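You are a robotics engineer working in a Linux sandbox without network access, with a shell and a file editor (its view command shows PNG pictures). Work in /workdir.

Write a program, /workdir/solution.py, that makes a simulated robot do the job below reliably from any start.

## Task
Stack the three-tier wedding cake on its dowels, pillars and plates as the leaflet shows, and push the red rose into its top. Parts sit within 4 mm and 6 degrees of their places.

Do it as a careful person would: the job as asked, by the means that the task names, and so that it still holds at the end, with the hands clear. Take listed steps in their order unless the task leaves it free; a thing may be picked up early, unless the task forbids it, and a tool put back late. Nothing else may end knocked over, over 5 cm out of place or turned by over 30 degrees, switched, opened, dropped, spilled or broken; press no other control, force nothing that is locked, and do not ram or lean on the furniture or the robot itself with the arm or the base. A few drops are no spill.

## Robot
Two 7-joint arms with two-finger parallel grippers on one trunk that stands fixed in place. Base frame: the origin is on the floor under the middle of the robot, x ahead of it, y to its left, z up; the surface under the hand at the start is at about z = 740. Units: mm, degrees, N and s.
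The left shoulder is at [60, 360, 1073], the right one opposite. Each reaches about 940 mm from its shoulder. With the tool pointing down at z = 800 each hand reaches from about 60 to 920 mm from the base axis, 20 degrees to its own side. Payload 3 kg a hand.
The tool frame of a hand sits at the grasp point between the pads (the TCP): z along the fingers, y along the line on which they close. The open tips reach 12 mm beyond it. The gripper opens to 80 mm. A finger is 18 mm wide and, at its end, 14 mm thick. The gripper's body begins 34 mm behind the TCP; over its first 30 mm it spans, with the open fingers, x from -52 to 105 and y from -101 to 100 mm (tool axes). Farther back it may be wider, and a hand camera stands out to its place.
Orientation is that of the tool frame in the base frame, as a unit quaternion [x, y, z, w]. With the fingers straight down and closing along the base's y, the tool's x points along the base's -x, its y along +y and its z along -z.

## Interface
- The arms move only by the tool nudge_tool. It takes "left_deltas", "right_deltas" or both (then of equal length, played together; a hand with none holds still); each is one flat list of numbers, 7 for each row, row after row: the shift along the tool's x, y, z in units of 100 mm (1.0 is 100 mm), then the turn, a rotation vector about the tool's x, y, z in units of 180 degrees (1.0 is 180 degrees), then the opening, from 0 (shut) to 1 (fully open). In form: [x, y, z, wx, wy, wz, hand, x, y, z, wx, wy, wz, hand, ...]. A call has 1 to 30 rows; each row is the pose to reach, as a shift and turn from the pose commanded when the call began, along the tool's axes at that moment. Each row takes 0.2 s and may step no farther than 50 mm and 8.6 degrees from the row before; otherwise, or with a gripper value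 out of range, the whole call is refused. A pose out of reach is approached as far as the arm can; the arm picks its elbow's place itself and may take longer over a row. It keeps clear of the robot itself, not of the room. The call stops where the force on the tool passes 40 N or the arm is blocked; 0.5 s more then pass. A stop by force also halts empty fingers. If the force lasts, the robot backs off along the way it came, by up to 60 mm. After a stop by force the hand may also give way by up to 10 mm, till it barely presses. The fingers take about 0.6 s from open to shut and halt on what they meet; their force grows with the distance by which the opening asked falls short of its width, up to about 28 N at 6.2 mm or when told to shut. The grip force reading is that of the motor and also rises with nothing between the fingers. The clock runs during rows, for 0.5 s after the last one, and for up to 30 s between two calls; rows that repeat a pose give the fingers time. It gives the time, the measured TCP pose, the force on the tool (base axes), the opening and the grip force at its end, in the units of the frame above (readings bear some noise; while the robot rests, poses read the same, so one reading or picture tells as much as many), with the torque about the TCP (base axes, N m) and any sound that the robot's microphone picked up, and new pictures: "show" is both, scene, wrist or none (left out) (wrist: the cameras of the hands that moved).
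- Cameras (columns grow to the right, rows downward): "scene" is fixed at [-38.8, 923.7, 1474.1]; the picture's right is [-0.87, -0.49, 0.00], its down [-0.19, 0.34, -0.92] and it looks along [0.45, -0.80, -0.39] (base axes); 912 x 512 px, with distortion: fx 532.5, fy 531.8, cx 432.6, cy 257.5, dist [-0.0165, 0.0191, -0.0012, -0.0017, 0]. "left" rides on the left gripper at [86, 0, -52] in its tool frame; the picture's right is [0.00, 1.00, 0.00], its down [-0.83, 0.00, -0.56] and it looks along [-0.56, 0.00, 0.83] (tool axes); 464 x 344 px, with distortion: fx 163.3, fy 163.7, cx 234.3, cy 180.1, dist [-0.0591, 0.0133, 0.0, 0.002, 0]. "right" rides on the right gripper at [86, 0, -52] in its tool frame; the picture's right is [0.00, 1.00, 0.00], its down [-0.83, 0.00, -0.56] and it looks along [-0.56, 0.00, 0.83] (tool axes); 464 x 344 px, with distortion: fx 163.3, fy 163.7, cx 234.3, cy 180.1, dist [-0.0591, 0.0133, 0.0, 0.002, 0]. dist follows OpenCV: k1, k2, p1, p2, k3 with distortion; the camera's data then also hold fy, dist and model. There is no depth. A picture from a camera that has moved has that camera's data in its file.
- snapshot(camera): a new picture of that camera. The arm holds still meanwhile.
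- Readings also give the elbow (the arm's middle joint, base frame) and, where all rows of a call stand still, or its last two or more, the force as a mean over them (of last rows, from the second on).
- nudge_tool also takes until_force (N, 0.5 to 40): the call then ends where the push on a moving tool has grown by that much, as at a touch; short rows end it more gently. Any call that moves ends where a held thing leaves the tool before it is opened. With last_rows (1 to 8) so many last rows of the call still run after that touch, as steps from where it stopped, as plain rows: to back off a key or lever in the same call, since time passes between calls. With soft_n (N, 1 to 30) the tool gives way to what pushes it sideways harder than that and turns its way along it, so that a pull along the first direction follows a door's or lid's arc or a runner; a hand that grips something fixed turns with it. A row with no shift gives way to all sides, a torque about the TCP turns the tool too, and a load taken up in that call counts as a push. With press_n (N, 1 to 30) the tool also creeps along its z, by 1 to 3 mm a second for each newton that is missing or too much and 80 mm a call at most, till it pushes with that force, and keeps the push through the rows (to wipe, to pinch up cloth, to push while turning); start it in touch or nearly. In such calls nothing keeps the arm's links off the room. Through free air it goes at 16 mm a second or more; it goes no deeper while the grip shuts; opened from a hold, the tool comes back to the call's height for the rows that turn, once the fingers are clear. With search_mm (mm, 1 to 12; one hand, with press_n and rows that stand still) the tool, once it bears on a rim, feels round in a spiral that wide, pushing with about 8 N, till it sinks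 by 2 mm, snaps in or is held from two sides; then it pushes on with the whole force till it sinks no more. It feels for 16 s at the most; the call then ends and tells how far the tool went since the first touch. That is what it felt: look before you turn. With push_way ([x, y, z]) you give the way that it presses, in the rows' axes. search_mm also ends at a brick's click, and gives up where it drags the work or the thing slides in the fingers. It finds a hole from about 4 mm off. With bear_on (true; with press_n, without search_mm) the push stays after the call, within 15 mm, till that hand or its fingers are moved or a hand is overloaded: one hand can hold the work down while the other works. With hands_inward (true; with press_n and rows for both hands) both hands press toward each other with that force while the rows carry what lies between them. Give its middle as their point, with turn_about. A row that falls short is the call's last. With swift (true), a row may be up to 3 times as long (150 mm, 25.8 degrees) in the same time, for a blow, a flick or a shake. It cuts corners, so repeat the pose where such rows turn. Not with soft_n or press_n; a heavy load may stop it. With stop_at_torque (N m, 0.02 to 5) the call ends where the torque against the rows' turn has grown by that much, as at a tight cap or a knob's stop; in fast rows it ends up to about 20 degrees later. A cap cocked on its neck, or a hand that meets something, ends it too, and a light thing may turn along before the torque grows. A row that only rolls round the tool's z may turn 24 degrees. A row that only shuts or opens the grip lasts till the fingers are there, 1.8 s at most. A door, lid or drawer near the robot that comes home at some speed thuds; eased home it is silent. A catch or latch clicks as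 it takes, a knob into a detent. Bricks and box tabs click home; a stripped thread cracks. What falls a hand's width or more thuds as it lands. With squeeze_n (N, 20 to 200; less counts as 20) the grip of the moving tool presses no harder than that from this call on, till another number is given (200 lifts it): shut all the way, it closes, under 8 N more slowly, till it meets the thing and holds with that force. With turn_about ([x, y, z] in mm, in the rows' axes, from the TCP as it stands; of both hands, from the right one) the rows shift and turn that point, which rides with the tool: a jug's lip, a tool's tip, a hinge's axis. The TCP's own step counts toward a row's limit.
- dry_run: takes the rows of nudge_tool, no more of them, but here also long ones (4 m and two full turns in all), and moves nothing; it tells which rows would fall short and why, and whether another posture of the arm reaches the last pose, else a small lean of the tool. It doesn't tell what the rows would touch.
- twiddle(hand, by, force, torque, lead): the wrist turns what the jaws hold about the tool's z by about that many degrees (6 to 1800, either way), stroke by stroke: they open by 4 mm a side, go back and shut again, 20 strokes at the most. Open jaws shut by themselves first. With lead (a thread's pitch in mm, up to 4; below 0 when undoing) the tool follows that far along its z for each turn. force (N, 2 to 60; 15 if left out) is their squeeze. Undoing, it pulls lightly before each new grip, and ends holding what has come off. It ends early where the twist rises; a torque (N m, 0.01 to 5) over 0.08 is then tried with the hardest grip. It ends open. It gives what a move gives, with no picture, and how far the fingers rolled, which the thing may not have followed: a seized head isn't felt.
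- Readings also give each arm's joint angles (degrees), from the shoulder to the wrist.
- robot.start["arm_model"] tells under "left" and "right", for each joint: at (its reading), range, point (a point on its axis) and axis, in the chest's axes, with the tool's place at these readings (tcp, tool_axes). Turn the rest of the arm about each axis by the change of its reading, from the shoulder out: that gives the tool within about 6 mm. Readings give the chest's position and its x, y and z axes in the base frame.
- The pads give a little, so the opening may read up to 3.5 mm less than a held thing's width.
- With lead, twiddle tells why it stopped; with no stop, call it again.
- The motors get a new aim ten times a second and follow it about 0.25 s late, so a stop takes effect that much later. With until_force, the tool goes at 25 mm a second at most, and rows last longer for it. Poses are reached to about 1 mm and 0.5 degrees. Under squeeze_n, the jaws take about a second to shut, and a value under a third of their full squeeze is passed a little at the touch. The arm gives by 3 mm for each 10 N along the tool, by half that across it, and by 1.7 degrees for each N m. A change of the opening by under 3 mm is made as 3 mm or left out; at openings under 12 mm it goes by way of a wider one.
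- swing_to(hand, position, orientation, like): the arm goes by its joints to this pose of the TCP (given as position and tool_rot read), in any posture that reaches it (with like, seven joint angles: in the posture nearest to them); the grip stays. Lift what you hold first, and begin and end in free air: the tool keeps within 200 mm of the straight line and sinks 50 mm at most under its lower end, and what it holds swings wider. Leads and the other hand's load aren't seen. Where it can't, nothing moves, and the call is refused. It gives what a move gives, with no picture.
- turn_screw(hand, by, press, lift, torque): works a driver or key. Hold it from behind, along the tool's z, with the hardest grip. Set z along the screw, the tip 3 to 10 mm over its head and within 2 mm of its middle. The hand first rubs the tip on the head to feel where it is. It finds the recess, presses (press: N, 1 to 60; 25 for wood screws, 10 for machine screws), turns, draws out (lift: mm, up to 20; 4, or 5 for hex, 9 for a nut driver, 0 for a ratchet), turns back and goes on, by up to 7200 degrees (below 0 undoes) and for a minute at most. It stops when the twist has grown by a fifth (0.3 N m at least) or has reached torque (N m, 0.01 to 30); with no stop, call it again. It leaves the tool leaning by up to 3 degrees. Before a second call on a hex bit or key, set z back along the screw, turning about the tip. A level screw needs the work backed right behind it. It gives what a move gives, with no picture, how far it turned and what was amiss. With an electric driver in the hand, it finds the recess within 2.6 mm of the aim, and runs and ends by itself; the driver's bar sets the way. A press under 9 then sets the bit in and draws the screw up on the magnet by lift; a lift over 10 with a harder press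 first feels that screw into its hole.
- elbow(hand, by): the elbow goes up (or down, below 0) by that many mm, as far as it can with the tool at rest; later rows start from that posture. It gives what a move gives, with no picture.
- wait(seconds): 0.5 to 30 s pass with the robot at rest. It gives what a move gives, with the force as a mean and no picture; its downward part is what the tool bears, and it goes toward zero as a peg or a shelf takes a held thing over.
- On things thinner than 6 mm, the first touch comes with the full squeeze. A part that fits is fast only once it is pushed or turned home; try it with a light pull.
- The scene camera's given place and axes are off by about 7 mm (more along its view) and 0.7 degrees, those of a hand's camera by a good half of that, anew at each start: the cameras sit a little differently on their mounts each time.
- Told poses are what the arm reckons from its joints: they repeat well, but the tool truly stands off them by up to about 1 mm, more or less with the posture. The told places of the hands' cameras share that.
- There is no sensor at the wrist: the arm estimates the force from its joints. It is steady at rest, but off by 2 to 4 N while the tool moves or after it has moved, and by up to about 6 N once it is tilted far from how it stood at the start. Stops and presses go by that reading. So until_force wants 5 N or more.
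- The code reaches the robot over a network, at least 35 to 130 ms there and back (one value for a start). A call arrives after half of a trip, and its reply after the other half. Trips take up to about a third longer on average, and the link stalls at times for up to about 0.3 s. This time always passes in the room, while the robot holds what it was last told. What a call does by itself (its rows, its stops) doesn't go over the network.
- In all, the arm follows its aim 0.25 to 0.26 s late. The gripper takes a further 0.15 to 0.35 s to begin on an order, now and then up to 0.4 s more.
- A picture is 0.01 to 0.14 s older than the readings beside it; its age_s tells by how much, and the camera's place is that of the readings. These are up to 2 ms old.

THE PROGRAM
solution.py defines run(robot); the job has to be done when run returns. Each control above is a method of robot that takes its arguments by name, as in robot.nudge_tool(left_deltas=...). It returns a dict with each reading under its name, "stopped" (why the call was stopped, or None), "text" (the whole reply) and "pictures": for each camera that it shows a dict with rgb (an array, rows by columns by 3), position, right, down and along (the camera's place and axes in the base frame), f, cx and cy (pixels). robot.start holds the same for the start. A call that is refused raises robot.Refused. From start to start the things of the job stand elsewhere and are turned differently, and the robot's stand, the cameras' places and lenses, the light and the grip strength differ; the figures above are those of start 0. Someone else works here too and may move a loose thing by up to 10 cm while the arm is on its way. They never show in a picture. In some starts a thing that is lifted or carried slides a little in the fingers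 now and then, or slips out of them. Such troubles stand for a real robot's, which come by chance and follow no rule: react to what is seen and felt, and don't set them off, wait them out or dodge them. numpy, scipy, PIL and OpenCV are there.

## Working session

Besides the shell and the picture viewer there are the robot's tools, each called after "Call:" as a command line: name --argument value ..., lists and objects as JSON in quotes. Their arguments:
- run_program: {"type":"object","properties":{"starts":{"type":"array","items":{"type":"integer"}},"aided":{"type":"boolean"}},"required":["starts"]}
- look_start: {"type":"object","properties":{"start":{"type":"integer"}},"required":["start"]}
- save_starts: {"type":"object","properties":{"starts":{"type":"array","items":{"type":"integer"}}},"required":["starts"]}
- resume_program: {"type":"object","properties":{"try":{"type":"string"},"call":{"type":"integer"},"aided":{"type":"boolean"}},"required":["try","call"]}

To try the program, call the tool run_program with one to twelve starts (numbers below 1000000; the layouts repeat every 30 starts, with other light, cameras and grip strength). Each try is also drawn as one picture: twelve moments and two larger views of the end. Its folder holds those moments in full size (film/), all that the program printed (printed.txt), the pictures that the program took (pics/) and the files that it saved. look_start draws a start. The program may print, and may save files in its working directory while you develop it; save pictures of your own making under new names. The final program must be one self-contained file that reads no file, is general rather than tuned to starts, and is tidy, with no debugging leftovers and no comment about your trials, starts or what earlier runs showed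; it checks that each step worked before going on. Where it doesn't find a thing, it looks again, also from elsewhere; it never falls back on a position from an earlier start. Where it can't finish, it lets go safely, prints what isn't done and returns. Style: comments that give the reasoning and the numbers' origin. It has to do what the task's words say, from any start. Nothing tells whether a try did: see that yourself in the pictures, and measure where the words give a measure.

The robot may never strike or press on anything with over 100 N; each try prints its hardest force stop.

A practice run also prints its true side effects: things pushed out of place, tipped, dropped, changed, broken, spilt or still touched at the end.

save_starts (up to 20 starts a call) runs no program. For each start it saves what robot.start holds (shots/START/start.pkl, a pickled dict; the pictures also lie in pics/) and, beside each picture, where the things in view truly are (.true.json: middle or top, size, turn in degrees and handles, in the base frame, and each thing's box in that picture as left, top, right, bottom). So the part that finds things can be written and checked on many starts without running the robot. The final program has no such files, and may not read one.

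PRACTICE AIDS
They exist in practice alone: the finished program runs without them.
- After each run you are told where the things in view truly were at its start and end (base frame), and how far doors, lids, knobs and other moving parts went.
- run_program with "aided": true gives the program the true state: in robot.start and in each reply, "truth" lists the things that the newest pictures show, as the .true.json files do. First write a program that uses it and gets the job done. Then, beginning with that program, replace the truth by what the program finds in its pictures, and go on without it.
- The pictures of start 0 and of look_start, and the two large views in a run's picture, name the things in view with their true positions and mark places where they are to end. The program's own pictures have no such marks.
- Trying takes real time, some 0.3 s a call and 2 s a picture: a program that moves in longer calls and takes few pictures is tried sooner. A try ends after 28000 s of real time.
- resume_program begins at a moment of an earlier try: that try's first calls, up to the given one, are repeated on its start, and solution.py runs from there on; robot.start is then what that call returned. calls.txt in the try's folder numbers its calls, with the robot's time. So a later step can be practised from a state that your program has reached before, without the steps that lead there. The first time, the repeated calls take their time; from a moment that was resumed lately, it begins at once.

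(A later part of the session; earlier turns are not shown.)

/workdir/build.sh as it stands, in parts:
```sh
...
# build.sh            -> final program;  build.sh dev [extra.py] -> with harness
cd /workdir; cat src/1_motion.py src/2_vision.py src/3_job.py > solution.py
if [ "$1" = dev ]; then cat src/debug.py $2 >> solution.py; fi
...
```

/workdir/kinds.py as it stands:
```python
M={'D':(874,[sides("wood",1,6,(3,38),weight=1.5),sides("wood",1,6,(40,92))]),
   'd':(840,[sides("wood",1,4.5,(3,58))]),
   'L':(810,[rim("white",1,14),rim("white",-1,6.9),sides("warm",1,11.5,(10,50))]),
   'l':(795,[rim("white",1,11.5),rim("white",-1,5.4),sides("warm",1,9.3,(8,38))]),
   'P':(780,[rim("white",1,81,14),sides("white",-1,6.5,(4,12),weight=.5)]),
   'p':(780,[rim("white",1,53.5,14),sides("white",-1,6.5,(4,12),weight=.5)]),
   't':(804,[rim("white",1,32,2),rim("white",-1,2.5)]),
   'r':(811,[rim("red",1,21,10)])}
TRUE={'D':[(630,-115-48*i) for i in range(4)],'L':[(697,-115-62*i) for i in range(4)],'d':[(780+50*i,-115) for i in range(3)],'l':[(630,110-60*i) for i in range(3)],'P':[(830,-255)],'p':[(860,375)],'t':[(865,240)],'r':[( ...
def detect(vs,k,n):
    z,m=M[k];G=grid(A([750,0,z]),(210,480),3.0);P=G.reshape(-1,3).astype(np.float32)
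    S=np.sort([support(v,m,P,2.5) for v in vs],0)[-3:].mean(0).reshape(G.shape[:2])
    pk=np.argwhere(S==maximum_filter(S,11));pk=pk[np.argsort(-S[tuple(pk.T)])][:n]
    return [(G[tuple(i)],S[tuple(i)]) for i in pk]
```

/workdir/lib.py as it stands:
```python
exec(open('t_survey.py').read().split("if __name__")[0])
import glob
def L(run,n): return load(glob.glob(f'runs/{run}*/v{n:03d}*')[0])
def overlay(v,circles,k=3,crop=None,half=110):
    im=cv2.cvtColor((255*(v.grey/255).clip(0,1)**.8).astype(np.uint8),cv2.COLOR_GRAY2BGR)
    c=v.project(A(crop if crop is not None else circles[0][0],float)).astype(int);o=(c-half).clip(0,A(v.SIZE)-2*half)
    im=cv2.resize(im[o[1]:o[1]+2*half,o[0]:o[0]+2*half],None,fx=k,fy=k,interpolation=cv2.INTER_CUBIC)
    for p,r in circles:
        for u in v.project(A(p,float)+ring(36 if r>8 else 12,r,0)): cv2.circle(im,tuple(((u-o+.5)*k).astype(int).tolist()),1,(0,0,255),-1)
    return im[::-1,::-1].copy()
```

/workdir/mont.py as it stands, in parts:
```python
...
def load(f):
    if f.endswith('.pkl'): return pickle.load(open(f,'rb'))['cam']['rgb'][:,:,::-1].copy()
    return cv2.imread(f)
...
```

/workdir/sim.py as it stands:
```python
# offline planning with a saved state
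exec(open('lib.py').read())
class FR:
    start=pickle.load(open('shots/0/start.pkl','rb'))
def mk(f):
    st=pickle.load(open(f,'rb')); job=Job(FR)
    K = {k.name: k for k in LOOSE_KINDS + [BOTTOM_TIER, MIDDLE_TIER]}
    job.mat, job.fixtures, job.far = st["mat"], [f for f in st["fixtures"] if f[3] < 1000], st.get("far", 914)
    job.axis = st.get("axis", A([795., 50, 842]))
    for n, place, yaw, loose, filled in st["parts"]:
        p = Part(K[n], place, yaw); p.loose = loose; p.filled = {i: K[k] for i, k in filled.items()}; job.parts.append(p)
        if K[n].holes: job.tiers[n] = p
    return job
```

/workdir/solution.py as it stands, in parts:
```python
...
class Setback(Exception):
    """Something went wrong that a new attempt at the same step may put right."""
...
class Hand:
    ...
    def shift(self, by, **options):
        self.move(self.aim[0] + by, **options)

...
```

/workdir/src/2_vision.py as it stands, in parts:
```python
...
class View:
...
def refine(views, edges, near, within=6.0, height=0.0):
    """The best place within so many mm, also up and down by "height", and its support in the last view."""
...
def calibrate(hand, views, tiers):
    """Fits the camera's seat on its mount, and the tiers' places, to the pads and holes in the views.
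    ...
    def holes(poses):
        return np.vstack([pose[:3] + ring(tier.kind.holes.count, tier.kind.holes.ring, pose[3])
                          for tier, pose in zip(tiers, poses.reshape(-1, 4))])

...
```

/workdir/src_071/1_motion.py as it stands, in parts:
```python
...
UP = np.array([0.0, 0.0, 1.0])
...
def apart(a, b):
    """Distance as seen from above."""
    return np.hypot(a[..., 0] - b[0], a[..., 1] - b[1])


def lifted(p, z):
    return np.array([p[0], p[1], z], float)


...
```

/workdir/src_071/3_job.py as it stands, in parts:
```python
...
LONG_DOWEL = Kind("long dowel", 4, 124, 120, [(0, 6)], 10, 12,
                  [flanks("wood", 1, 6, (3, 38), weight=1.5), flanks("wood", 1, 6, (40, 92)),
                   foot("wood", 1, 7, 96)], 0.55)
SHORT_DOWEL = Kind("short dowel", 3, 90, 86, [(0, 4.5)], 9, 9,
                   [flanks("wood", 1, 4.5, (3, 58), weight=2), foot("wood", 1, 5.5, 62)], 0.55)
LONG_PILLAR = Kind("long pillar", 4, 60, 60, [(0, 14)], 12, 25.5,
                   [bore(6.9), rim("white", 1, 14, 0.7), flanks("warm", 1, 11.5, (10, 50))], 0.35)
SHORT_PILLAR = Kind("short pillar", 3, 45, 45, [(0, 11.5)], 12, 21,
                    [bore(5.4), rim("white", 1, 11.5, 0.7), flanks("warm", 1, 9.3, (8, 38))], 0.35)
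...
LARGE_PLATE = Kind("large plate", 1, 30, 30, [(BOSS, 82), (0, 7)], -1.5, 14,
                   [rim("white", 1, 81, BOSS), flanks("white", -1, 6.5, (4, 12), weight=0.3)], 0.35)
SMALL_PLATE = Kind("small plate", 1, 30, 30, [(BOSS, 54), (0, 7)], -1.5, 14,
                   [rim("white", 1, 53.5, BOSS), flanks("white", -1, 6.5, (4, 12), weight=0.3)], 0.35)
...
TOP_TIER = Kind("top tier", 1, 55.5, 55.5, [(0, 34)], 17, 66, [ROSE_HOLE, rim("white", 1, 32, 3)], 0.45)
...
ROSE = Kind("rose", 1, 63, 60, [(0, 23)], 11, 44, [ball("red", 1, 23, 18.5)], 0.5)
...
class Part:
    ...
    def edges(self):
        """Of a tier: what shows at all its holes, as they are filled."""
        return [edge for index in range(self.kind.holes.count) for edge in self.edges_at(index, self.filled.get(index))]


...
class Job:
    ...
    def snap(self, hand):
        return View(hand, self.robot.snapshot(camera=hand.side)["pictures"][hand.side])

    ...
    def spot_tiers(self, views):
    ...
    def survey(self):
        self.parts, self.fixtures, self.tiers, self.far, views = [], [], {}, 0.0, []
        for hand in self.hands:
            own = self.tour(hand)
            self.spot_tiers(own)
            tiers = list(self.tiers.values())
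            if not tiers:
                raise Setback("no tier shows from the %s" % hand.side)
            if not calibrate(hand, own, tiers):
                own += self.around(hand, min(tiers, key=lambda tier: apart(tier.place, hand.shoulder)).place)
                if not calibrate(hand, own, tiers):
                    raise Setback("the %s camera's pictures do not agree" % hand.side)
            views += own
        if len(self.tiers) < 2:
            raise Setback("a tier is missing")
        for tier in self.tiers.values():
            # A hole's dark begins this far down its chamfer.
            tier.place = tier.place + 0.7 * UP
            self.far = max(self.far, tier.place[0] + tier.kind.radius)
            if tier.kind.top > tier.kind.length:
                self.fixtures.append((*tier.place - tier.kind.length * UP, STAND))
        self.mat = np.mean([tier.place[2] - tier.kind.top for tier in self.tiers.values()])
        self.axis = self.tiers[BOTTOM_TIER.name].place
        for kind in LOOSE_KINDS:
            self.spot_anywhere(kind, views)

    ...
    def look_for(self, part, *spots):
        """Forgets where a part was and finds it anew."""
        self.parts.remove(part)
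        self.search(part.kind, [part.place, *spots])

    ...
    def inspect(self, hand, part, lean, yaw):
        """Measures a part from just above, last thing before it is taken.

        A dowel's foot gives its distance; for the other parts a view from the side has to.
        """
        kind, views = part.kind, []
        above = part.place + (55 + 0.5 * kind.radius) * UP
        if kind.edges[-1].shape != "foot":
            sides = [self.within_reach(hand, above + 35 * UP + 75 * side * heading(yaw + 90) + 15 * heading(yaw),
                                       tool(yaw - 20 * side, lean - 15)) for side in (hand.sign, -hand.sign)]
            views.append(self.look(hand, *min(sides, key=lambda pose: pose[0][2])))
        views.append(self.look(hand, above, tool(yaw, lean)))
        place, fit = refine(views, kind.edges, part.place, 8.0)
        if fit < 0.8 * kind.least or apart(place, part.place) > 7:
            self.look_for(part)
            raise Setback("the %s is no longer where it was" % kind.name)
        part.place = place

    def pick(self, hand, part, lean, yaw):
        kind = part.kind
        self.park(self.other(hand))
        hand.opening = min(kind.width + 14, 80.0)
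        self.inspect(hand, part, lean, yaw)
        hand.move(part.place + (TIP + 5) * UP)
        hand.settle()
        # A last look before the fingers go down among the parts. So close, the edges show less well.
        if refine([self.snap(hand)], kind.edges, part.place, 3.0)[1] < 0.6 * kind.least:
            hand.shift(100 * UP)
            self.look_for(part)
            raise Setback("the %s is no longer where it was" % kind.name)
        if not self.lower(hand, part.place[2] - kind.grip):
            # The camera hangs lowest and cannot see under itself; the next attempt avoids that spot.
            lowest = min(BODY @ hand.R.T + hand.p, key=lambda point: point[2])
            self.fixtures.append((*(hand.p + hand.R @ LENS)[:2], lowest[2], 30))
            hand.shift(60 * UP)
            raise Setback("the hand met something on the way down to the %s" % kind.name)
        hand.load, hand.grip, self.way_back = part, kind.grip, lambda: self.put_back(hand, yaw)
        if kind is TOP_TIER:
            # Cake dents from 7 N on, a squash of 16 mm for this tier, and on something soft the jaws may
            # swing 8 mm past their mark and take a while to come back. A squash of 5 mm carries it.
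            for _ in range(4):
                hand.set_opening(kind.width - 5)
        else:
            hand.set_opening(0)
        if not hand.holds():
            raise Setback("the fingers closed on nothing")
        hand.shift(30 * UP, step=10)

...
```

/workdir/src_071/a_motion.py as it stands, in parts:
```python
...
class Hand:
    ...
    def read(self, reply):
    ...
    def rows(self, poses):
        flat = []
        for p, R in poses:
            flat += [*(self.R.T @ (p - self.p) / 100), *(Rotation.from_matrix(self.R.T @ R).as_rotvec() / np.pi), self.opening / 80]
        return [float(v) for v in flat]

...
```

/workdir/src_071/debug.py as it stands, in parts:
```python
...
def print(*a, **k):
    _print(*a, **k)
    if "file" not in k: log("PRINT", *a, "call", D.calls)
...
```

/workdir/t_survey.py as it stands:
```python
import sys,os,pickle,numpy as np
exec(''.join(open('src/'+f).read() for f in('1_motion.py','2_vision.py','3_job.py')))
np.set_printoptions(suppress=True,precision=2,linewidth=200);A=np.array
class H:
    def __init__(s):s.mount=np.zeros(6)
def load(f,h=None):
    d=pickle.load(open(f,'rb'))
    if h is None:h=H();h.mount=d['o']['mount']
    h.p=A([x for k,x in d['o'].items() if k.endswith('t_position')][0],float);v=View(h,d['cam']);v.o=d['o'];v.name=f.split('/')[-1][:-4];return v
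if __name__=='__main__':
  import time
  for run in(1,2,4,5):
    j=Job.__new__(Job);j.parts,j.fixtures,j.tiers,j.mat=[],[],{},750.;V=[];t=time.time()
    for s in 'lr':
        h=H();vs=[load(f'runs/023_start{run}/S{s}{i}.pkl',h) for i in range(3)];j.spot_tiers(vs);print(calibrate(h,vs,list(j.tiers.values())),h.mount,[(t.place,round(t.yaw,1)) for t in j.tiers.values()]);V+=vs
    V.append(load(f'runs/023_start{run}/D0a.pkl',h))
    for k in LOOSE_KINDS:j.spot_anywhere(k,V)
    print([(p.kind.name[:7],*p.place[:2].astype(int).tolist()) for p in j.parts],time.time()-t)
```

```bash
cd /workdir && ls shots/11 shots/11/pics; python3 -c "
import json,glob
for f in glob.glob('shots/11/pics/*scene*.true.json'):
    d=json.load(open(f))
    for t in (d if isinstance(d,list) else d.get('things',d)): print(str(t)[:220])
"; cat t_121.py | head -12
```

```text
shots/11:
pics
start.pkl

shots/11/pics:
000_left.json
000_left.png
000_left.true.json
000_right.json
000_right.png
000_right.true.json
000_scene.json
000_scene.png
000_scene.true.json
{'name': 'bottom cake tier', 'centre': [795.0, 50.0, 796.0], 'size': [230.0, 230.0, 92.0], 'yaw': -90.0, 'tilt': 0, 'foot_top_z': [750.0, 842.0], 'box': [220, 302, 305, 362]}
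{'name': 'long cake dowel', 'centre': [630.0, -115.0, 814.0], 'size': [12.0, 12.0, 120.0], 'yaw': -90.0, 'tilt': 0, 'foot_top_z': [754.0, 874.0], 'box': [343, 296, 348, 329]}
{'name': 'long cake pillar', 'centre': [697.0, -115.0, 780.0], 'size': [26.0, 26.0, 60.0], 'yaw': -90.0, 'tilt': 0, 'foot_top_z': [750.0, 810.0], 'box': [323, 310, 334, 333]}
{'name': 'long cake dowel', 'centre': [630.0, -163.0, 814.0], 'size': [12.0, 12.0, 120.0], 'yaw': -90.0, 'tilt': 0, 'foot_top_z': [754.0, 874.0], 'box': [354, 291, 359, 324]}
{'name': 'long cake pillar', 'centre': [697.0, -177.0, 780.0], 'size': [26.0, 26.0, 60.0], 'yaw': -90.0, 'tilt': 0, 'foot_top_z': [750.0, 810.0], 'box': [338, 304, 344, 326]}
{'name': 'long cake dowel', 'centre': [630.0, -211.0, 814.0], 'size': [12.0, 12.0, 120.0], 'yaw': -90.0, 'tilt': 0, 'foot_top_z': [754.0, 874.0], 'box': [364, 286, 369, 318]}
{'name': 'long cake pillar', 'centre': [697.0, -239.0, 780.0], 'size': [26.0, 26.0, 60.0], 'yaw': -90.0, 'tilt': 0, 'foot_top_z': [750.0, 810.0], 'box': [351, 298, 361, 319]}
{'name': 'long cake dowel', 'centre': [630.0, -259.0, 814.0], 'size': [12.0, 12.0, 120.0], 'yaw': -90.0, 'tilt': 0, 'foot_top_z': [754.0, 874.0], 'box': [375, 282, 380, 313]}
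{'name': 'long cake pillar', 'centre': [697.0, -301.0, 780.0], 'size': [26.0, 26.0, 60.0], 'yaw': -90.0, 'tilt': 0, 'foot_top_z': [750.0, 810.0], 'box': [364, 292, 374, 313]}
{'name': 'large separator plate', 'centre': [830.0, -255.0, 765.0], 'size': [164.0, 164.0, 30.0], 'yaw': -90.0, 'tilt': 0, 'foot_top_z': [750.0, 780.0], 'box': [302, 293, 352, 314]}
{'name': 'middle cake tier', 'centre': [700.0, 320.0, 808.0], 'size': [153.0, 153.0, 72.0], 'yaw': -90.0, 'tilt': 0, 'foot_top_z': [772.0, 844.0], 'box': [170, 347, 237, 401]}
{'name': 'short cake dowel', 'centre': [780.0, -115.0, 797.0], 'size': [9.0, 9.0, 86.0], 'yaw': -90.0, 'tilt': 0, 'foot_top_z': [754.0, 840.0], 'box': [305, 297, 310, 317]}
{'name': 'short cake pillar', 'centre': [630.0, 110.0, 772.0], 'size': [21.0, 21.0, 45.0], 'yaw': -90.0, 'tilt': 0, 'foot_top_z': [750.0, 795.0], 'box': [284, 349, 294, 369]}
{'name': 'short cake dowel', 'centre': [830.0, -115.0, 797.0], 'size': [9.0, 9.0, 86.0], 'yaw': -90.0, 'tilt': 0, 'foot_top_z': [754.0, 840.0], 'box': [293, 293, 298, 314]}
{'name': 'short cake pillar', 'centre': [630.0, 50.0, 772.0], 'size': [21.0, 21.0, 45.0], 'yaw': -90.0, 'tilt': 0, 'foot_top_z': [750.0, 795.0], 'box': [300, 341, 311, 360]}
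{'name': 'short cake dowel', 'centre': [880.0, -115.0, 797.0], 'size': [9.0, 9.0, 86.0], 'yaw': -90.0, 'tilt': 0, 'foot_top_z': [754.0, 840.0], 'box': [281, 290, 286, 304]}
exec(open('lib.py').read())
import json
def pic(f,h):
    c=json.load(open(f[:-4]+'.json')); c['rgb']=cv2.imread(f)[...,::-1]
    ax=A([c['right'],c['down'],c['along']]).T
    h.p=A(c['position'])-ax@LENS_AXES.T@LENS
    return View(h,c)
if __name__=='__main__':
    d='runs/070_start121/pics/'; F=sorted(glob.glob(d+'*.png'))[3:]
    j=Job.__new__(Job);j.parts,j.fixtures,j.tiers,j.mat=[],[],{},750.;hs={}
    for s,fs in (('left',F[:4]),('right',F[4:8])):
        h=hs[s]=H();vs=[pic(f,h) for f in fs];j.spot_tiers(vs);print(calibrate(h,vs,list(j.tiers.values())),h.mount,[(t.place,round(t.yaw,1)) for t in j.tiers.values()])
```

```bash
cd /workdir && ls runs/050_start58 | head -50 | tr '\n' ' '; echo; ls runs/067_start3 | grep '^v' | head -60 | tr '\n' ' '; echo; for d in runs/0[3-7]*; do n=$(ls $d | grep -c '^v.*inspect'); t=$(ls $d | grep -c '^v00.*tour'); [ $t -ge 8 ] && echo -n "$(basename $d):$n "; done; nproc
```

```text
calls.txt film film.png joints.txt lags.txt log.txt pics printed.txt solution.py state_large_plate.pkl state_long_dowels.pkl state_long_pillars.pkl state_middle_tier.pkl state_rose.pkl state_short_dowels.pkl state_short_pillars.pkl state_small_plate.pkl state_survey_of_the_table.pkl state_top_tier.pkl v001_tour.pkl v002_tour.pkl v003_tour.pkl v004_tour.pkl v005_tour.pkl v006_tour.pkl v007_tour.pkl v008_tour.pkl v009_inspect.pkl v010_pick.pkl v011_fit_dowel_or_pillar.pkl v012_confirm.pkl v013_inspect.pkl v014_pick.pkl v015_fit_dowel_or_pillar.pkl v016_confirm.pkl v017_inspect.pkl v018_pick.pkl v019_fit_dowel_or_pillar.pkl v020_confirm.pkl v021_inspect.pkl v022_pick.pkl v023_fit_dowel_or_pillar.pkl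 v024_confirm.pkl v025_inspect.pkl v026_inspect.pkl v027_pick.pkl v028_fit_dowel_or_pillar.pkl v029_confirm.pkl v030_inspect.pkl v031_inspect.pkl 
v001_tour.pkl v002_tour.pkl v003_tour.pkl v004_tour.pkl v005_tour.pkl v006_tour.pkl v007_tour.pkl v008_tour.pkl v009_inspect.pkl v010_pick.pkl v011_fit_dowel_or_pillar.pkl v012_confirm.pkl v013_inspect.pkl v014_pick.pkl v015_fit_dowel_or_pillar.pkl v016_confirm.pkl v017_inspect.pkl v018_pick.pkl v019_fit_dowel_or_pillar.pkl v020_confirm.pkl v021_inspect.pkl v022_pick.pkl v023_around.pkl v024_around.pkl v025_around.pkl v026_inspect.pkl v027_pick.pkl v028_fit_dowel_or_pillar.pkl v029_confirm.pkl v030_inspect.pkl v031_inspect.pkl v032_pick.pkl v033_around.pkl v034_around.pkl v035_around.pkl v036_around.pkl v037_around.pkl v038_around.pkl v039_tour.pkl v040_tour.pkl v041_tour.pkl v042_tour.pkl v043_tour.pkl v044_tour.pkl v045_tour.pkl v046_tour.pkl v047_inspect.pkl v048_inspect.pkl v049_pick.pkl v050_fit_dowel_or_pillar.pkl v051_confirm.pkl v052_inspect.pkl v053_inspect.pkl v054_pick.pkl v055_fit_dowel_or_pillar.pkl v056_confirm.pkl v057_inspect.pkl v058_inspect.pkl v059_pick.pkl v060_fit_dowel_or_pillar.pkl 
031_start10:6 031_start11:8 031_start12:10 031_start9:6 032_start11:31 032_start12:29 032_start13:23 032_start9:29 036_start14:29 036_start15:29 036_start16:29 036_start17:31 036_start18:29 036_start19:31 036_start20:29 036_start21:29 036_start22:29 036_start7:31 037_start16:2 037_start17:6 038_start16:6 038_start17:6 039_start17:2 039_start18:2 039_start22:2 040_start17:2 040_start18:2 041_start17:31 041_start23:14 041_start24:29 041_start25:29 041_start26:29 041_start27:14 042_start23:29 042_start27:34 042_start28:29 042_start29:29 042_start30:29 042_start31:29 042_start32:29 042_start33:12 043_start27:33 043_start33:5 043_start34:29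 043_start35:31 043_start36:29 043_start37:29 044_start17:2 044_start27:2 044_start35:2 045_start27:2 045_start35:2 046_start38:30 046_start39:29 046_start40:29 046_start41:29 046_start42:29 046_start43:29 046_start44:31 046_start45:29 046_start46:31 046_start47:31 046_start48:29 046_start49:29 047_start33:17 047_start50:17 047_start51:17 048_start52:29 048_start53:29 048_start54:29 048_start55:35 050_start56:29 050_start57:29 050_start58:29 050_start59:29 050_start60:29 050_start61:29 050_start62:29 050_start63:29 057_start109:33 065_start106:29 065_start107:29 065_start108:8 065_start109:29 067_start17:30 067_start22:29 067_start3:13 067_start40:14 072_start131:31 2
```

```bash
cd /workdir && cat > t_h.py <<'E'
# offline: surveyed heights and the effect of a height freedom on inspect / last look, against the truth
exec(open('lib.py').read())
import json
from multiprocessing import Pool
NAMES={'long cake dowel':LONG_DOWEL,'short cake dowel':SHORT_DOWEL,'long cake pillar':LONG_PILLAR,'short cake pillar':SHORT_PILLAR,
 'large separator plate':LARGE_PLATE,'small separator plate':SMALL_PLATE,'top cake tier':TOP_TIER}
def truth(n):
    T={}
    for f in glob.glob('shots/%d/pics/*.true.json'%(n%30)):
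        for t in json.load(open(f)):
            k=NAMES.get(t['name']) or (ROSE if 'rose' in t['name'] else None)
            if k: T[(k.name,*t['centre'][:2])]=(k,A([*t['centre'][:2],750.+k.top]))
    return list(T.values())
def side(f):
    return [k for k in pickle.load(open(f,'rb'))['o'] if k.endswith('t_position')][0].split('_')[0]
def one(d):
    n=int(d.split('start')[-1]); F=sorted(glob.glob(d+'/v*.pkl'))
    if [side(f) for f in F[:8]]!=['left']*4+['right']*4 or not all('tour' in f for f in F[:8]): return None
    j=Job.__new__(Job);j.parts,j.fixtures,j.tiers,j.mat=[],[],{},750.;hs={};cal=[]
    for s,fs in (('left',F[:4]),('right',F[4:8])):
        h=hs[s]=H();vs=[load(f,h) for f in fs];j.spot_tiers(vs)
        if not calibrate(h,vs,list(j.tiers.values())) or len(j.tiers)<2: return None
        cal.append([j.tiers['bottom tier'].place-[795,50,842],j.tiers['middle tier'].place-[700,320,844]])
    cal=A(cal); T=truth(n); rows=[]
    for i,f in enumerate(F):
        if 'pick' not in f or 'inspect' not in F[i-1]: continue
        h=hs[side(f)]; last=load(f,h)
        k,t=min(T,key=lambda kt:np.linalg.norm(kt[1]+20*UP-last.tcp))
        if np.linalg.norm(t+20*UP-last.tcp)>6: continue
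        vs=[load(g,h) for g in (F[i-1:i] if k.edges[-1].shape=='foot' else F[i-2:i])]
        for nm,dz in (('old',cal[1,:,2].mean()+.7),('avg',cal[:,:,2].mean()+.5),('+1.5',1.5),('-1.5',-1.5)):
            for hh in (0,0.5,1.5):
                p,fit=refine(vs,k.edges,t+dz*UP+[.4,-.3,0],4.0,hh)
                p0=lifted(p,t[2]+dz)
                g=refine([last],k.edges,p0,3.0,hh)[1]
                rows.append((n,k.name,side(f),nm,hh,*(p-t),fit,g))
    return n,cal,rows
if __name__=='__main__':
    ds={}
    for d in sorted(glob.glob('runs/0[3-7]*')):
        if len(glob.glob(d+'/v*inspect*'))>=25: ds[d.split('_')[-1]]=d
    cv2.setNumThreads(1)
    with Pool(2) as p: R=[r for r in p.map(one,list(ds.values())[-int(sys.argv[1]):],1) if r]
    pickle.dump(R,open('h.pkl','wb')); print(len(R))
E
time timeout 570 python3 t_h.py 2
```

```text
multiprocessing.pool.RemoteTraceback: 
"""
Traceback (most recent call last):
  File "/workdir/t_h.py", line 24, in one
    cal=A(cal); T=truth(n); rows=[]
                  ~~~~~^^^
  File "/workdir/t_h.py", line 11, in truth
    k=NAMES.get(t['name']) or (ROSE if 'rose' in t['name'] else None)
                ~^^^^^^^^
TypeError: string indices must be integers, not 'str'
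"""

The above exception was the direct cause of the following exception:

Traceback (most recent call last):
  File "/workdir/t_h.py", line 43, in <module>
    with Pool(2) as p: R=[r for r in p.map(one,list(ds.values())[-int(sys.argv[1]):],1) if r]
                                     ~~~~~^^^^^^^^^^^^^^^^^^^^^^^^^^^^^^^^^^^^^^^^^^^^^
TypeError: string indices must be integers, not 'str'

real	0m5.643s
user	0m9.531s
sys	0m0.336s
```

```bash
cd /workdir && python3 - <<'E'
s=open('t_h.py').read()
s=s.replace("        for t in json.load(open(f)):\n","        d=json.load(open(f))\n        for t in (d if isinstance(d,list) else d['things']):\n")
open('t_h.py','w').write(s)
E
time timeout 570 python3 t_h.py 2; python3 -c "
import pickle
R=pickle.load(open('h.pkl','rb'));print([(r[0],len(r[2])//12) for r in R])"
```

```text
2
[(107, 14), (131, 14)]
real	0m11.491s
user	0m17.708s
sys	0m0.418s
```

```bash
cd /workdir && time timeout 575 python3 t_h.py 60; cat > t_h2.py <<'E'
import pickle,numpy as np
np.set_printoptions(precision=2,suppress=True,linewidth=170)
R=pickle.load(open('h.pkl','rb'))
C=np.array([r[1] for r in R])  # run, hand, tier, xyz
for nm,a in (('left',C[:,0]),('right',C[:,1]),('avg',C.mean(1))):
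    print(nm,'bottom',a[:,0].mean(0),a[:,0].std(0),'middle',a[:,1].mean(0),a[:,1].std(0),'mat',a[:,:,2].mean().round(2),a[:,:,2].mean(1).std().round(2),a[:,:,2].mean(1).min().round(2),a[:,:,2].mean(1).max().round(2))
rows=[x for r in R for x in r[2]]
for k in sorted({x[1] for x in rows}):
    print(k)
    for nm in ('old','avg','+1.5','-1.5'):
        s='  %5s'%nm
        for hh in (0,.5,1.5):
            a=np.array([x[5:] for x in rows if x[1]==k and x[3]==nm and x[4]==hh]); e=np.hypot(a[:,0],a[:,1])
            s+=' | h%.1f rms %.2f max %.1f fit %.2f last %.2f/%.2f'%(hh,np.sqrt((e**2).mean()),e.max(),a[:,3].min(),a[:,4].min(),np.median(a[:,4]))
        print(s,len(a))
E
python3 t_h2.py
```

```text
55
left bottom [-0.03 -0.21 -0.44] [0.37 0.5  0.52] middle [-0.2  -0.26 -0.04] [0.34 0.43 0.39] mat -0.24 0.43 -1.35 1.18
right bottom [ 0.04 -0.57 -0.35] [0.35 0.48 0.46] middle [ 0.16 -0.72 -0.18] [0.47 0.8  0.6 ] mat -0.26 0.48 -1.16 1.06
avg bottom [ 0.   -0.39 -0.39] [0.27 0.38 0.37] middle [-0.02 -0.49 -0.11] [0.3  0.51 0.4 ] mat -0.25 0.35 -1.22 0.8
large plate
    old | h0.0 rms 0.80 max 1.5 fit 0.39 last -0.03/0.63 | h0.5 rms 0.80 max 1.5 fit 0.39 last -0.03/0.65 | h1.5 rms 0.81 max 1.5 fit 0.39 last -0.03/0.65 52
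    avg | h0.0 rms 0.73 max 1.4 fit 0.39 last -0.04/0.63 | h0.5 rms 0.80 max 1.5 fit 0.39 last -0.03/0.65 | h1.5 rms 0.80 max 1.5 fit 0.39 last -0.03/0.65 52
   +1.5 | h0.0 rms 1.04 max 2.0 fit 0.28 last -0.03/0.39 | h0.5 rms 0.85 max 1.6 fit 0.38 last -0.03/0.60 | h1.5 rms 0.80 max 1.5 fit 0.39 last -0.03/0.66 52
   -1.5 | h0.0 rms 0.76 max 1.6 fit 0.31 last -0.04/0.40 | h0.5 rms 0.72 max 1.5 fit 0.38 last -0.06/0.61 | h1.5 rms 0.80 max 1.5 fit 0.39 last -0.03/0.66 52
long dowel
    old | h0.0 rms 0.78 max 2.1 fit 0.96 last 0.96/0.98 | h0.5 rms 0.85 max 2.3 fit 0.96 last 0.96/0.98 | h1.5 rms 1.52 max 3.3 fit 0.96 last 0.96/0.98 210
    avg | h0.0 rms 0.70 max 1.9 fit 0.96 last 0.96/0.98 | h0.5 rms 0.84 max 2.3 fit 0.96 last 0.96/0.98 | h1.5 rms 1.49 max 3.0 fit 0.96 last 0.96/0.98 210
   +1.5 | h0.0 rms 1.09 max 2.2 fit 0.96 last 0.96/0.98 | h0.5 rms 0.81 max 2.0 fit 0.96 last 0.96/0.98 | h1.5 rms 1.23 max 3.0 fit 0.96 last 0.96/0.98 210
   -1.5 | h0.0 rms 1.29 max 3.2 fit 0.95 last 0.96/0.98 | h0.5 rms 1.56 max 3.7 fit 0.95 last 0.96/0.98 | h1.5 rms 2.14 max 4.5 fit 0.95 last 0.96/0.98 210
long pillar
    old | h0.0 rms 0.86 max 2.8 fit 0.46 last 0.29/0.52 | h0.5 rms 0.70 max 2.5 fit 0.49 last 0.29/0.53 | h1.5 rms 0.71 max 2.5 fit 0.48 last 0.30/0.53 209
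    avg | h0.0 rms 0.81 max 2.8 fit 0.46 last 0.29/0.53 | h0.5 rms 0.71 max 2.5 fit 0.49 last 0.29/0.53 | h1.5 rms 0.72 max 2.5 fit 0.49 last 0.30/0.53 209
   +1.5 | h0.0 rms 1.53 max 3.7 fit 0.23 last 0.28/0.50 | h0.5 rms 0.97 max 3.0 fit 0.41 last 0.30/0.52 | h1.5 rms 0.72 max 2.5 fit 0.49 last 0.29/0.53 209
   -1.5 | h0.0 rms 1.48 max 4.5 fit 0.47 last -0.03/0.44 | h0.5 rms 0.94 max 3.6 fit 0.49 last -0.05/0.51 | h1.5 rms 0.72 max 2.5 fit 0.49 last 0.29/0.53 209
short dowel
    old | h0.0 rms 1.05 max 2.0 fit 0.89 last 0.85/0.95 | h0.5 rms 0.70 max 1.8 fit 0.90 last 0.85/0.95 | h1.5 rms 1.82 max 3.2 fit 0.89 last 0.85/0.95 156
    avg | h0.0 rms 0.96 max 1.9 fit 0.89 last 0.85/0.95 | h0.5 rms 0.69 max 1.8 fit 0.89 last 0.84/0.95 | h1.5 rms 1.94 max 3.8 fit 0.89 last 0.85/0.95 156
   +1.5 | h0.0 rms 1.75 max 3.0 fit 0.89 last 0.84/0.95 | h0.5 rms 1.23 max 2.4 fit 0.89 last 0.85/0.95 | h1.5 rms 1.22 max 2.9 fit 0.89 last 0.85/0.95 156
   -1.5 | h0.0 rms 0.96 max 2.2 fit 0.89 last 0.85/0.95 | h0.5 rms 1.36 max 2.9 fit 0.89 last 0.85/0.95 | h1.5 rms 3.07 max 5.4 fit 0.89 last 0.85/0.95 156
short pillar
    old | h0.0 rms 0.86 max 2.2 fit 0.79 last 0.55/0.73 | h0.5 rms 0.74 max 1.9 fit 0.80 last 0.56/0.73 | h1.5 rms 0.71 max 1.9 fit 0.80 last 0.55/0.73 104
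    avg | h0.0 rms 0.72 max 2.0 fit 0.80 last 0.55/0.73 | h0.5 rms 0.71 max 1.9 fit 0.80 last 0.56/0.73 | h1.5 rms 0.71 max 1.9 fit 0.80 last 0.56/0.73 104
   +1.5 | h0.0 rms 1.36 max 2.8 fit 0.74 last 0.56/0.73 | h0.5 rms 0.83 max 2.1 fit 0.80 last 0.19/0.73 | h1.5 rms 0.71 max 1.9 fit 0.80 last 0.55/0.73 104
   -1.5 | h0.0 rms 1.71 max 3.6 fit 0.39 last 0.09/0.66 | h0.5 rms 1.07 max 2.7 fit 0.74 last 0.10/0.71 | h1.5 rms 0.71 max 1.9 fit 0.80 last 0.55/0.73 104
real	3m30.532s
user	6m29.569s
sys	0m6.261s
```

```bash
cd /workdir && python3 - <<'E'
import pickle,json,glob,numpy as np
R=pickle.load(open('h.pkl','rb'))
rows=[x for r in R for x in r[2]]
for x in rows:
    if x[3]=='avg' and x[4]==1.5 and ((x[1]=='large plate' and x[-1]<0.45) or (x[1]=='long pillar' and x[-1]<0.4)): print(x[:3],np.round(x[5:],2))
S={}
for n in range(30):
  for f in glob.glob('shots/%d/pics/*.true.json'%n):
    d=json.load(open(f))
    for t in (d if isinstance(d,list) else d['things']): S.setdefault(t['name'],set()).add(tuple(t['centre']))
for k,v in S.items(): print(k,len(v),sorted(v)[:8])
E
```

```text
(17, 'long pillar', 'right') [-0.6  -0.45 -0.35  0.67  0.39]
(19, 'large plate', 'right') [ 0.25  0.35  0.45  0.52 -0.01]
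(20, 'long pillar', 'right') [ 0.05 -0.3  -0.59  0.66  0.38]
(22, 'long pillar', 'left') [ 0.4  -0.1  -1.01  0.62  0.39]
(22, 'long pillar', 'right') [-0.1  -0.45 -0.56  0.6   0.37]
(7, 'large plate', 'right') [-0.6   0.05  0.5   0.5   0.  ]
(27, 'long pillar', 'right') [ 0.1  -0.95 -0.92  0.67  0.38]
(28, 'long pillar', 'left') [ 0.05  0.7  -0.14  0.68  0.39]
(29, 'long pillar', 'left') [-0.25 -0.65 -0.35  0.67  0.38]
(29, 'long pillar', 'right') [-0.1  -0.45 -0.15  0.66  0.4 ]
(30, 'long pillar', 'left') [ 0.05 -1.15 -0.41  0.64  0.38]
(31, 'long pillar', 'right') [-0.1  -0.65 -0.54  0.65  0.34]
(32, 'long pillar', 'right') [ 0.2  -0.65 -0.41  0.6   0.4 ]
(34, 'long pillar', 'right') [ 0.7  -1.15  0.05  0.7   0.39]
(36, 'long pillar', 'left') [ 0.1  -0.15 -0.52  0.67  0.39]
(38, 'long pillar', 'left') [ 0.1  -0.5   0.17  0.69  0.4 ]
(40, 'long pillar', 'right') [-0.4   0.2  -1.11  0.67  0.35]
(43, 'long pillar', 'right') [-0.1   0.   -0.14  0.67  0.39]
(46, 'long pillar', 'right') [-0.4  -0.6  -0.16  0.61  0.33]
(46, 'large plate', 'right') [-1.1  -0.65  1.34  0.59 -0.03]
(47, 'long pillar', 'left') [-0.25 -1.65 -1.23  0.67  0.4 ]
(52, 'long pillar', 'right') [-0.25 -0.15 -0.65  0.64  0.3 ]
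(53, 'long pillar', 'right') [ 0.25 -0.15 -0.79  0.69  0.35]
(58, 'long pillar', 'right') [ 0.05  0.   -1.18  0.61  0.38]
(62, 'long pillar', 'right') [ 0.2  -0.15 -0.48  0.67  0.39]
(106, 'long pillar', 'right') [ 0.2   0.5  -0.61  0.65  0.38]
bottom cake tier 1 [(795.0, 50.0, 796.0)]
long cake dowel 4 [(630.0, -259.0, 814.0), (630.0, -211.0, 814.0), (630.0, -163.0, 814.0), (630.0, -115.0, 814.0)]
long cake pillar 4 [(697.0, -301.0, 780.0), (697.0, -239.0, 780.0), (697.0, -177.0, 780.0), (697.0, -115.0, 780.0)]
large separator plate 1 [(830.0, -255.0, 765.0)]
middle cake tier 1 [(700.0, 320.0, 808.0)]
short cake dowel 3 [(780.0, -115.0, 797.0), (830.0, -115.0, 797.0), (880.0, -115.0, 797.0)]
short cake pillar 2 [(630.0, 50.0, 772.0), (630.0, 110.0, 772.0)]
```

```bash
cd /workdir && python3 - <<'E'
import pickle,glob,numpy as np
for d in ('runs/050_start58','runs/050_start59','runs/050_start60'):
  for f in sorted(glob.glob(d+'/v*pick.pkl'))[-6:]:
    o=pickle.load(open(f,'rb'))['o']; print(f,[v for k,v in o.items() if k.endswith('t_position')])
E
grep -h -i -m3 'rose' runs/03[0-2]*/printed.txt runs/00*/printed.txt 2>/dev/null | head -5 | cut -c1-300; grep -n "860\|rose" sim.py fake.py kinds.py | head
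```

```text
runs/050_start58/v070_pick.pkl [array([629.7, 110.5, 815.2])]
runs/050_start58/v075_pick.pkl [array([629.6,  49.6, 815.2])]
runs/050_start58/v080_pick.pkl [array([629.9,  -9.6, 814.7])]
runs/050_start58/v085_pick.pkl [array([860.1, 375.2, 800. ])]
runs/050_start58/v090_pick.pkl [array([865.6, 239.7, 825.8])]
runs/050_start58/v095_pick.pkl [array([ 630.6, -313.6,  833.1])]
runs/050_start59/v070_pick.pkl [array([629.8, 110.1, 815.2])]
runs/050_start59/v075_pick.pkl [array([630.2,  50.1, 815.1])]
runs/050_start59/v080_pick.pkl [array([630.8,  -9.3, 815.7])]
runs/050_start59/v085_pick.pkl [array([860.2, 375.2, 800.4])]
runs/050_start59/v090_pick.pkl [array([865.5, 239.5, 826.3])]
runs/050_start59/v095_pick.pkl [array([ 630.3, -313.9,  833.6])]
runs/050_start60/v070_pick.pkl [array([630.7, 109.5, 814.5])]
runs/050_start60/v075_pick.pkl [array([630.1,  50.2, 814.6])]
runs/050_start60/v080_pick.pkl [array([630.4,  -9.4, 814.3])]
runs/050_start60/v085_pick.pkl [array([860. , 374.1, 800.5])]
runs/050_start60/v090_pick.pkl [array([865.7, 239.6, 825.2])]
runs/050_start60/v095_pick.pkl [array([ 630.6, -314.3,  832. ])]
Done: rose
Gave up: four attempts failed. Not done: long dowels, long pillars, large plate, middle tier, short dowels, short pillars, small plate, top tier, rose.
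Gave up: four attempts failed. Not done: long dowels, long pillars, large plate, middle tier, short dowels, short pillars, small plate, top tier, rose.
Gave up: four attempts failed. Not done: long dowels, long pillars, large plate, middle tier, short dowels, short pillars, small plate, top tier, rose.
Gave up: four attempts failed. Not done: long dowels, long pillars, large plate, middle tier, short dowels, short pillars, small plate, top tier, rose.
kinds.py:9:TRUE={'D':[(630,-115-48*i) for i in range(4)],'L':[(697,-115-62*i) for i in range(4)],'d':[(780+50*i,-115) for i in range(3)],'l':[(630,110-60*i) for i in range(3)],'P':[(830,-255)],'p':[(860,375)],'t':[(865,240)],'r':[(631,-314)]}
```

```bash
cd /workdir && python3 - <<'E'
s=open('t_h.py').read()
s=s.replace("    return list(T.values())\n","    return [(k,A([*xy,750.+k.top])) for k,xy in ((SMALL_PLATE,(860,375)),(TOP_TIER,(865,240)),(ROSE,(631,-314)))]\n")
s=s.replace("cal[:,:,2].mean()+.5","cal[:,:,2].mean()+.3").replace("'h.pkl'","'h2.pkl'")
open('t_hb.py','w').write(s)
E
time timeout 575 python3 t_hb.py 60; sed "s/h.pkl/h2.pkl/" t_h2.py | python3 - | tail -15
```

```text
55
rose
    old | h0.0 rms 0.75 max 1.5 fit 0.94 last 0.65/0.78 | h0.5 rms 0.77 max 1.6 fit 0.97 last 0.73/0.83 | h1.5 rms 1.57 max 2.3 fit 0.96 last 0.70/0.87 52
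    avg | h0.0 rms 0.73 max 1.7 fit 0.96 last 0.71/0.81 | h0.5 rms 1.02 max 2.3 fit 0.97 last 0.73/0.85 | h1.5 rms 1.59 max 2.4 fit 0.96 last 0.71/0.87 52
   +1.5 | h0.0 rms 1.23 max 2.3 fit 0.76 last 0.51/0.66 | h0.5 rms 0.86 max 1.6 fit 0.88 last 0.64/0.76 | h1.5 rms 1.54 max 2.4 fit 0.96 last 0.76/0.87 52
   -1.5 | h0.0 rms 1.48 max 3.0 fit 0.96 last 0.73/0.87 | h0.5 rms 1.55 max 2.4 fit 0.96 last 0.78/0.86 | h1.5 rms 1.56 max 2.4 fit 0.96 last 0.77/0.87 52
small plate
    old | h0.0 rms 0.94 max 2.1 fit 0.72 last 0.37/0.74 | h0.5 rms 0.82 max 2.2 fit 0.72 last 0.53/0.76 | h1.5 rms 0.80 max 2.2 fit 0.72 last 0.65/0.77 52
    avg | h0.0 rms 0.76 max 1.9 fit 0.71 last 0.62/0.76 | h0.5 rms 0.81 max 2.2 fit 0.72 last 0.65/0.77 | h1.5 rms 0.81 max 2.2 fit 0.72 last 0.65/0.77 52
   +1.5 | h0.0 rms 1.41 max 3.0 fit 0.34 last 0.22/0.57 | h0.5 rms 0.97 max 2.1 fit 0.72 last 0.46/0.73 | h1.5 rms 0.82 max 2.2 fit 0.72 last 0.65/0.77 52
   -1.5 | h0.0 rms 1.07 max 2.2 fit 0.42 last 0.34/0.61 | h0.5 rms 0.82 max 1.8 fit 0.60 last 0.33/0.74 | h1.5 rms 0.82 max 2.2 fit 0.72 last 0.65/0.77 52
top tier
    old | h0.0 rms 0.87 max 2.1 fit 0.79 last -0.03/0.54 | h0.5 rms 0.72 max 1.6 fit 0.80 last -0.03/0.54 | h1.5 rms 0.74 max 1.6 fit 0.80 last -0.06/0.55 53
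    avg | h0.0 rms 0.74 max 1.6 fit 0.79 last -0.03/0.54 | h0.5 rms 0.70 max 1.6 fit 0.79 last -0.05/0.55 | h1.5 rms 0.73 max 1.6 fit 0.79 last -0.01/0.55 53
   +1.5 | h0.0 rms 1.29 max 2.5 fit 0.79 last -0.05/0.54 | h0.5 rms 0.84 max 1.7 fit 0.80 last -0.03/0.55 | h1.5 rms 0.74 max 1.6 fit 0.80 last -0.07/0.55 53
   -1.5 | h0.0 rms 1.66 max 4.0 fit 0.70 last -0.05/0.55 | h0.5 rms 1.06 max 3.2 fit 0.75 last -0.05/0.55 | h1.5 rms 0.75 max 1.6 fit 0.80 last -0.00/0.55 53
real	2m11.559s
user	4m12.311s
sys	0m3.639s
```

```bash
cd /workdir && python3 - <<'E'
import pickle,numpy as np
np.set_printoptions(precision=2,suppress=True,linewidth=170)
R=pickle.load(open('h.pkl','rb'));C=np.array([r[1] for r in R])
def st(nm,a): print(nm,'mean',a.mean(0),'std',a.std(0),'min',a.min(0),'max',a.max(0))
st('old tiers z',C[:,1,:,2]+.7)
st('avg tiers z +.5',C.mean(1)[:,:,2]+.5)
st('common mat +.5',C.mean((1,2))[:,2]+.5)
st('old axis',C[:,1,0,:2]); st('avg axis',C.mean(1)[:,0,:2])
print('hand disagreement max',np.linalg.norm((C[:,0]-C[:,1])[...,:2],axis=2).max(0))
print([ (r[0],r[1][:,:,2].round(2).tolist()) for r in R if r[0]==131])
E
```

```text
old tiers z mean [0.35 0.52] std [0.46 0.6 ] min [-0.59 -0.8 ] max [1.39 2.14]
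avg tiers z +.5 mean [0.11 0.39] std [0.37 0.4 ] min [-0.91 -0.53] max [1.27 1.32]
common mat +.5 mean 0.24743850037907267 std 0.3524685052961029 min -0.7151403469250113 max 1.2979253166665785
old axis mean [ 0.04 -0.57] std [0.35 0.48] min [-0.83 -1.48] max [0.8  0.51]
avg axis mean [ 0.   -0.39] std [0.27 0.38] min [-0.58 -1.12] max [0.62 0.64]
hand disagreement max [1.57 2.74]
[(131, [[-1.44, -0.61], [0.44, 0.16]])]
```

```bash
cd /workdir && cat > t_m.py <<'E'
# offline: measure_tier on the bottom tier against the truth, by height freedom
exec(open('t_h.py').read().split("def one")[0])
def one(d):
    n=int(d.split('start')[-1]); F=sorted(glob.glob(d+'/v*.pkl'))
    if [side(f) for f in F[:8]]!=['left']*4+['right']*4 or not all('tour' in f for f in F[:8]): return None
    j=Job.__new__(Job);j.parts,j.fixtures,j.tiers,j.mat=[],[],{},750.;hs={};cal=[]
    for s,fs in (('left',F[:4]),('right',F[4:8])):
        h=hs[s]=H();vs=[load(f,h) for f in fs];j.spot_tiers(vs)
        if not calibrate(h,vs,list(j.tiers.values())) or len(j.tiers)<2: return None
        cal.append([j.tiers['bottom tier'].place-[795,50,842],j.tiers['middle tier'].place-[700,320,844]])
    cal=A(cal); rows=[]; tier=j.tiers['bottom tier']; t=A([795,50,842.])
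    G=[f for f in F if 'fit_dowel' in f]
    if len(G)!=14: return None
    for i,f in enumerate(G[:8]):
        v=load(f,hs[side(f)]); idx=int(np.argmin(apart(t+tier.holes(),v.tcp)))
        for nm,dz in (('old',cal[1,0,2]+.7),('avg',cal[:,:,2].mean()+.5),('own',cal[int(side(f)=='right'),:,2].mean()+.5)):
            for hh in (0,0.5,1.5):
                p,fit=refine([v],tier.edges(),t+dz*UP+[.4,-.3,0],3.0,hh)
                rows.append((n,'dowel' if i<4 else 'pillar',side(f),nm,hh,*(p-t),fit))
        tier.filled[idx]=LONG_DOWEL if i<4 else LONG_PILLAR
    return rows
if __name__=='__main__':
    ds={}
    for d in sorted(glob.glob('runs/0[3-7]*')):
        if len(glob.glob(d+'/v*inspect*'))>=25: ds[d.split('_')[-1]]=d
    cv2.setNumThreads(1)
    with Pool(2) as p: rows=[x for r in p.map(one,list(ds.values()),1) if r for x in r]
    pickle.dump(rows,open('m.pkl','wb'))
    for k in ('dowel','pillar'):
      for nm in ('old','avg','own'):
        s='%6s %4s'%(k,nm)
        for hh in (0,.5,1.5):
            a=A([x[5:] for x in rows if x[1]==k and x[3]==nm and x[4]==hh]); e=np.hypot(a[:,0],a[:,1])
            s+=' | h%.1f mean %s rms %.2f max %.1f'%(hh,a[:,:2].mean(0),np.sqrt((e**2).mean()),e.max())
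        print(s,len(a))
E
time timeout 575 python3 t_m.py
```

```text
 dowel  old | h0.0 mean [ 0.32 -0.25] rms 0.91 max 2.4 | h0.5 mean [ 0.35 -0.29] rms 0.85 max 2.0 | h1.5 mean [ 0.41 -0.32] rms 0.89 max 2.0 220
 dowel  avg | h0.0 mean [ 0.38 -0.27] rms 0.88 max 2.1 | h0.5 mean [ 0.37 -0.31] rms 0.84 max 1.9 | h1.5 mean [ 0.42 -0.33] rms 0.89 max 2.0 220
 dowel  own | h0.0 mean [ 0.38 -0.26] rms 0.85 max 2.1 | h0.5 mean [ 0.37 -0.31] rms 0.84 max 1.9 | h1.5 mean [ 0.42 -0.34] rms 0.90 max 2.0 220
pillar  old | h0.0 mean [ 0.06 -0.24] rms 0.79 max 2.1 | h0.5 mean [ 0.39 -0.12] rms 0.85 max 2.2 | h1.5 mean [ 0.44 -0.12] rms 0.90 max 2.2 220
pillar  avg | h0.0 mean [ 0.15 -0.22] rms 0.84 max 2.0 | h0.5 mean [ 0.41 -0.12] rms 0.88 max 2.2 | h1.5 mean [ 0.44 -0.11] rms 0.90 max 2.2 220
pillar  own | h0.0 mean [ 0.14 -0.22] rms 0.80 max 2.0 | h0.5 mean [ 0.41 -0.12] rms 0.87 max 2.2 | h1.5 mean [ 0.44 -0.1 ] rms 0.90 max 2.2 220
real	2m10.466s
user	4m9.844s
sys	0m3.779s
```

```bash
cd /workdir && python3 - <<'E'
s=open('src/3_job.py').read()
def rep(a,b):
    global s
    assert s.count(a)==1,a
    s=s.replace(a,b)
rep('''        self.parts, self.fixtures, self.tiers, self.far, views = [], [], {}, 0.0, []
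''','''        self.parts, self.fixtures, self.tiers, self.far, views, mats = [], [], {}, 0.0, [], []
''')
rep('''            views += own
        if len(self.tiers) < 2:
            raise Setback("a tier is missing")
        for tier in self.tiers.values():
            # A hole's dark begins this far down its chamfer.
            tier.place = tier.place + 0.7 * UP
''','''            views += own
            mats += [tier.place[2] - tier.kind.top for tier in tiers]
        if len(self.tiers) < 2:
            raise Setback("a tier is missing")
        # Each of these heights is good to 0.5 mm, and as much too low: a hole's dark begins down its chamfer.
        self.mat = np.mean(mats) + 0.5
        for tier in self.tiers.values():
            tier.place = lifted(tier.place, self.mat + tier.kind.top)
''')
rep('''        self.mat = np.mean([tier.place[2] - tier.kind.top for tier in self.tiers.values()])
''','')
rep('''        place, fit = refine(views, kind.edges, part.place, 8.0)
        if fit < 0.8 * kind.least or apart(place, part.place) > 7:
            self.look_for(part)
            raise Setback("the %s is no longer where it was" % kind.name)
        part.place = place
''','''        place, fit = refine(views, kind.edges, part.place, 8.0, height=0.5)
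        if fit < 0.8 * kind.least or apart(place, part.place) > 7:
            self.look_for(part)
            raise Setback("the %s is no longer where it was" % kind.name)
        part.place = lifted(place, part.place[2])
''')
rep('''        # A last look before the fingers go down among the parts. So close, the edges show less well.
        if refine([self.snap(hand)], kind.edges, part.place, 3.0)[1] < 0.6 * kind.least:
''','''        # A last look before the fingers go down among the parts. So close, the edges show less well,
        # and at so flat an angle that 1 mm of error in the height would pass for a shift.
        if refine([self.snap(hand)], kind.edges, part.place, 3.0, height=1.5)[1] < 0.6 * kind.least:
''')
open('src/3_job.py','w').write(s)
E
./build.sh; awk 'length>120' solution.py; diff final_071.py solution.py
```

```text
1298 solution.py
719c719
<         self.parts, self.fixtures, self.tiers, self.far, views = [], [], {}, 0.0, []
---
>         self.parts, self.fixtures, self.tiers, self.far, views, mats = [], [], {}, 0.0, [], []
730a731
>             mats += [tier.place[2] - tier.kind.top for tier in tiers]
732a734,735
>         # Each of these heights is good to 0.5 mm, and as much too low: a hole's dark begins down its chamfer.
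>         self.mat = np.mean(mats) + 0.5
734,735c737
<             # A hole's dark begins this far down its chamfer.
<             tier.place = tier.place + 0.7 * UP
---
>             tier.place = lifted(tier.place, self.mat + tier.kind.top)
739d740
<         self.mat = np.mean([tier.place[2] - tier.kind.top for tier in self.tiers.values()])
847c848
<         place, fit = refine(views, kind.edges, part.place, 8.0)
---
>         place, fit = refine(views, kind.edges, part.place, 8.0, height=0.5)
851c852
<         part.place = place
---
>         part.place = lifted(place, part.place[2])
860,861c861,863
<         # A last look before the fingers go down among the parts. So close, the edges show less well.
<         if refine([self.snap(hand)], kind.edges, part.place, 3.0)[1] < 0.6 * kind.least:
---
>         # A last look before the fingers go down among the parts. So close, the edges show less well,
>         # and at so flat an angle that 1 mm of error in the height would pass for a shift.
>         if refine([self.snap(hand)], kind.edges, part.place, 3.0, height=1.5)[1] < 0.6 * kind.least:
```

```bash
cd /workdir && sed -i 's/part.place, 3.0, height=1.5)/part.place, 3.0, height=1.0)/' src/3_job.py && ./build.sh && grep -n "height=" solution.py
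```

```text
1298 solution.py
410:def refine(views, edges, near, within=6.0, height=0.0):
779:        place, fit = refine([view], tier.edges(), tier.place, height=0.5)
848:        place, fit = refine(views, kind.edges, part.place, 8.0, height=0.5)
863:        if refine([self.snap(hand)], kind.edges, part.place, 3.0, height=1.0)[1] < 0.6 * kind.least:
1235:        hole, _ = refine(views, [ROSE_HOLE, RIBBON_FLANKS], tier.place, height=3.0)
```

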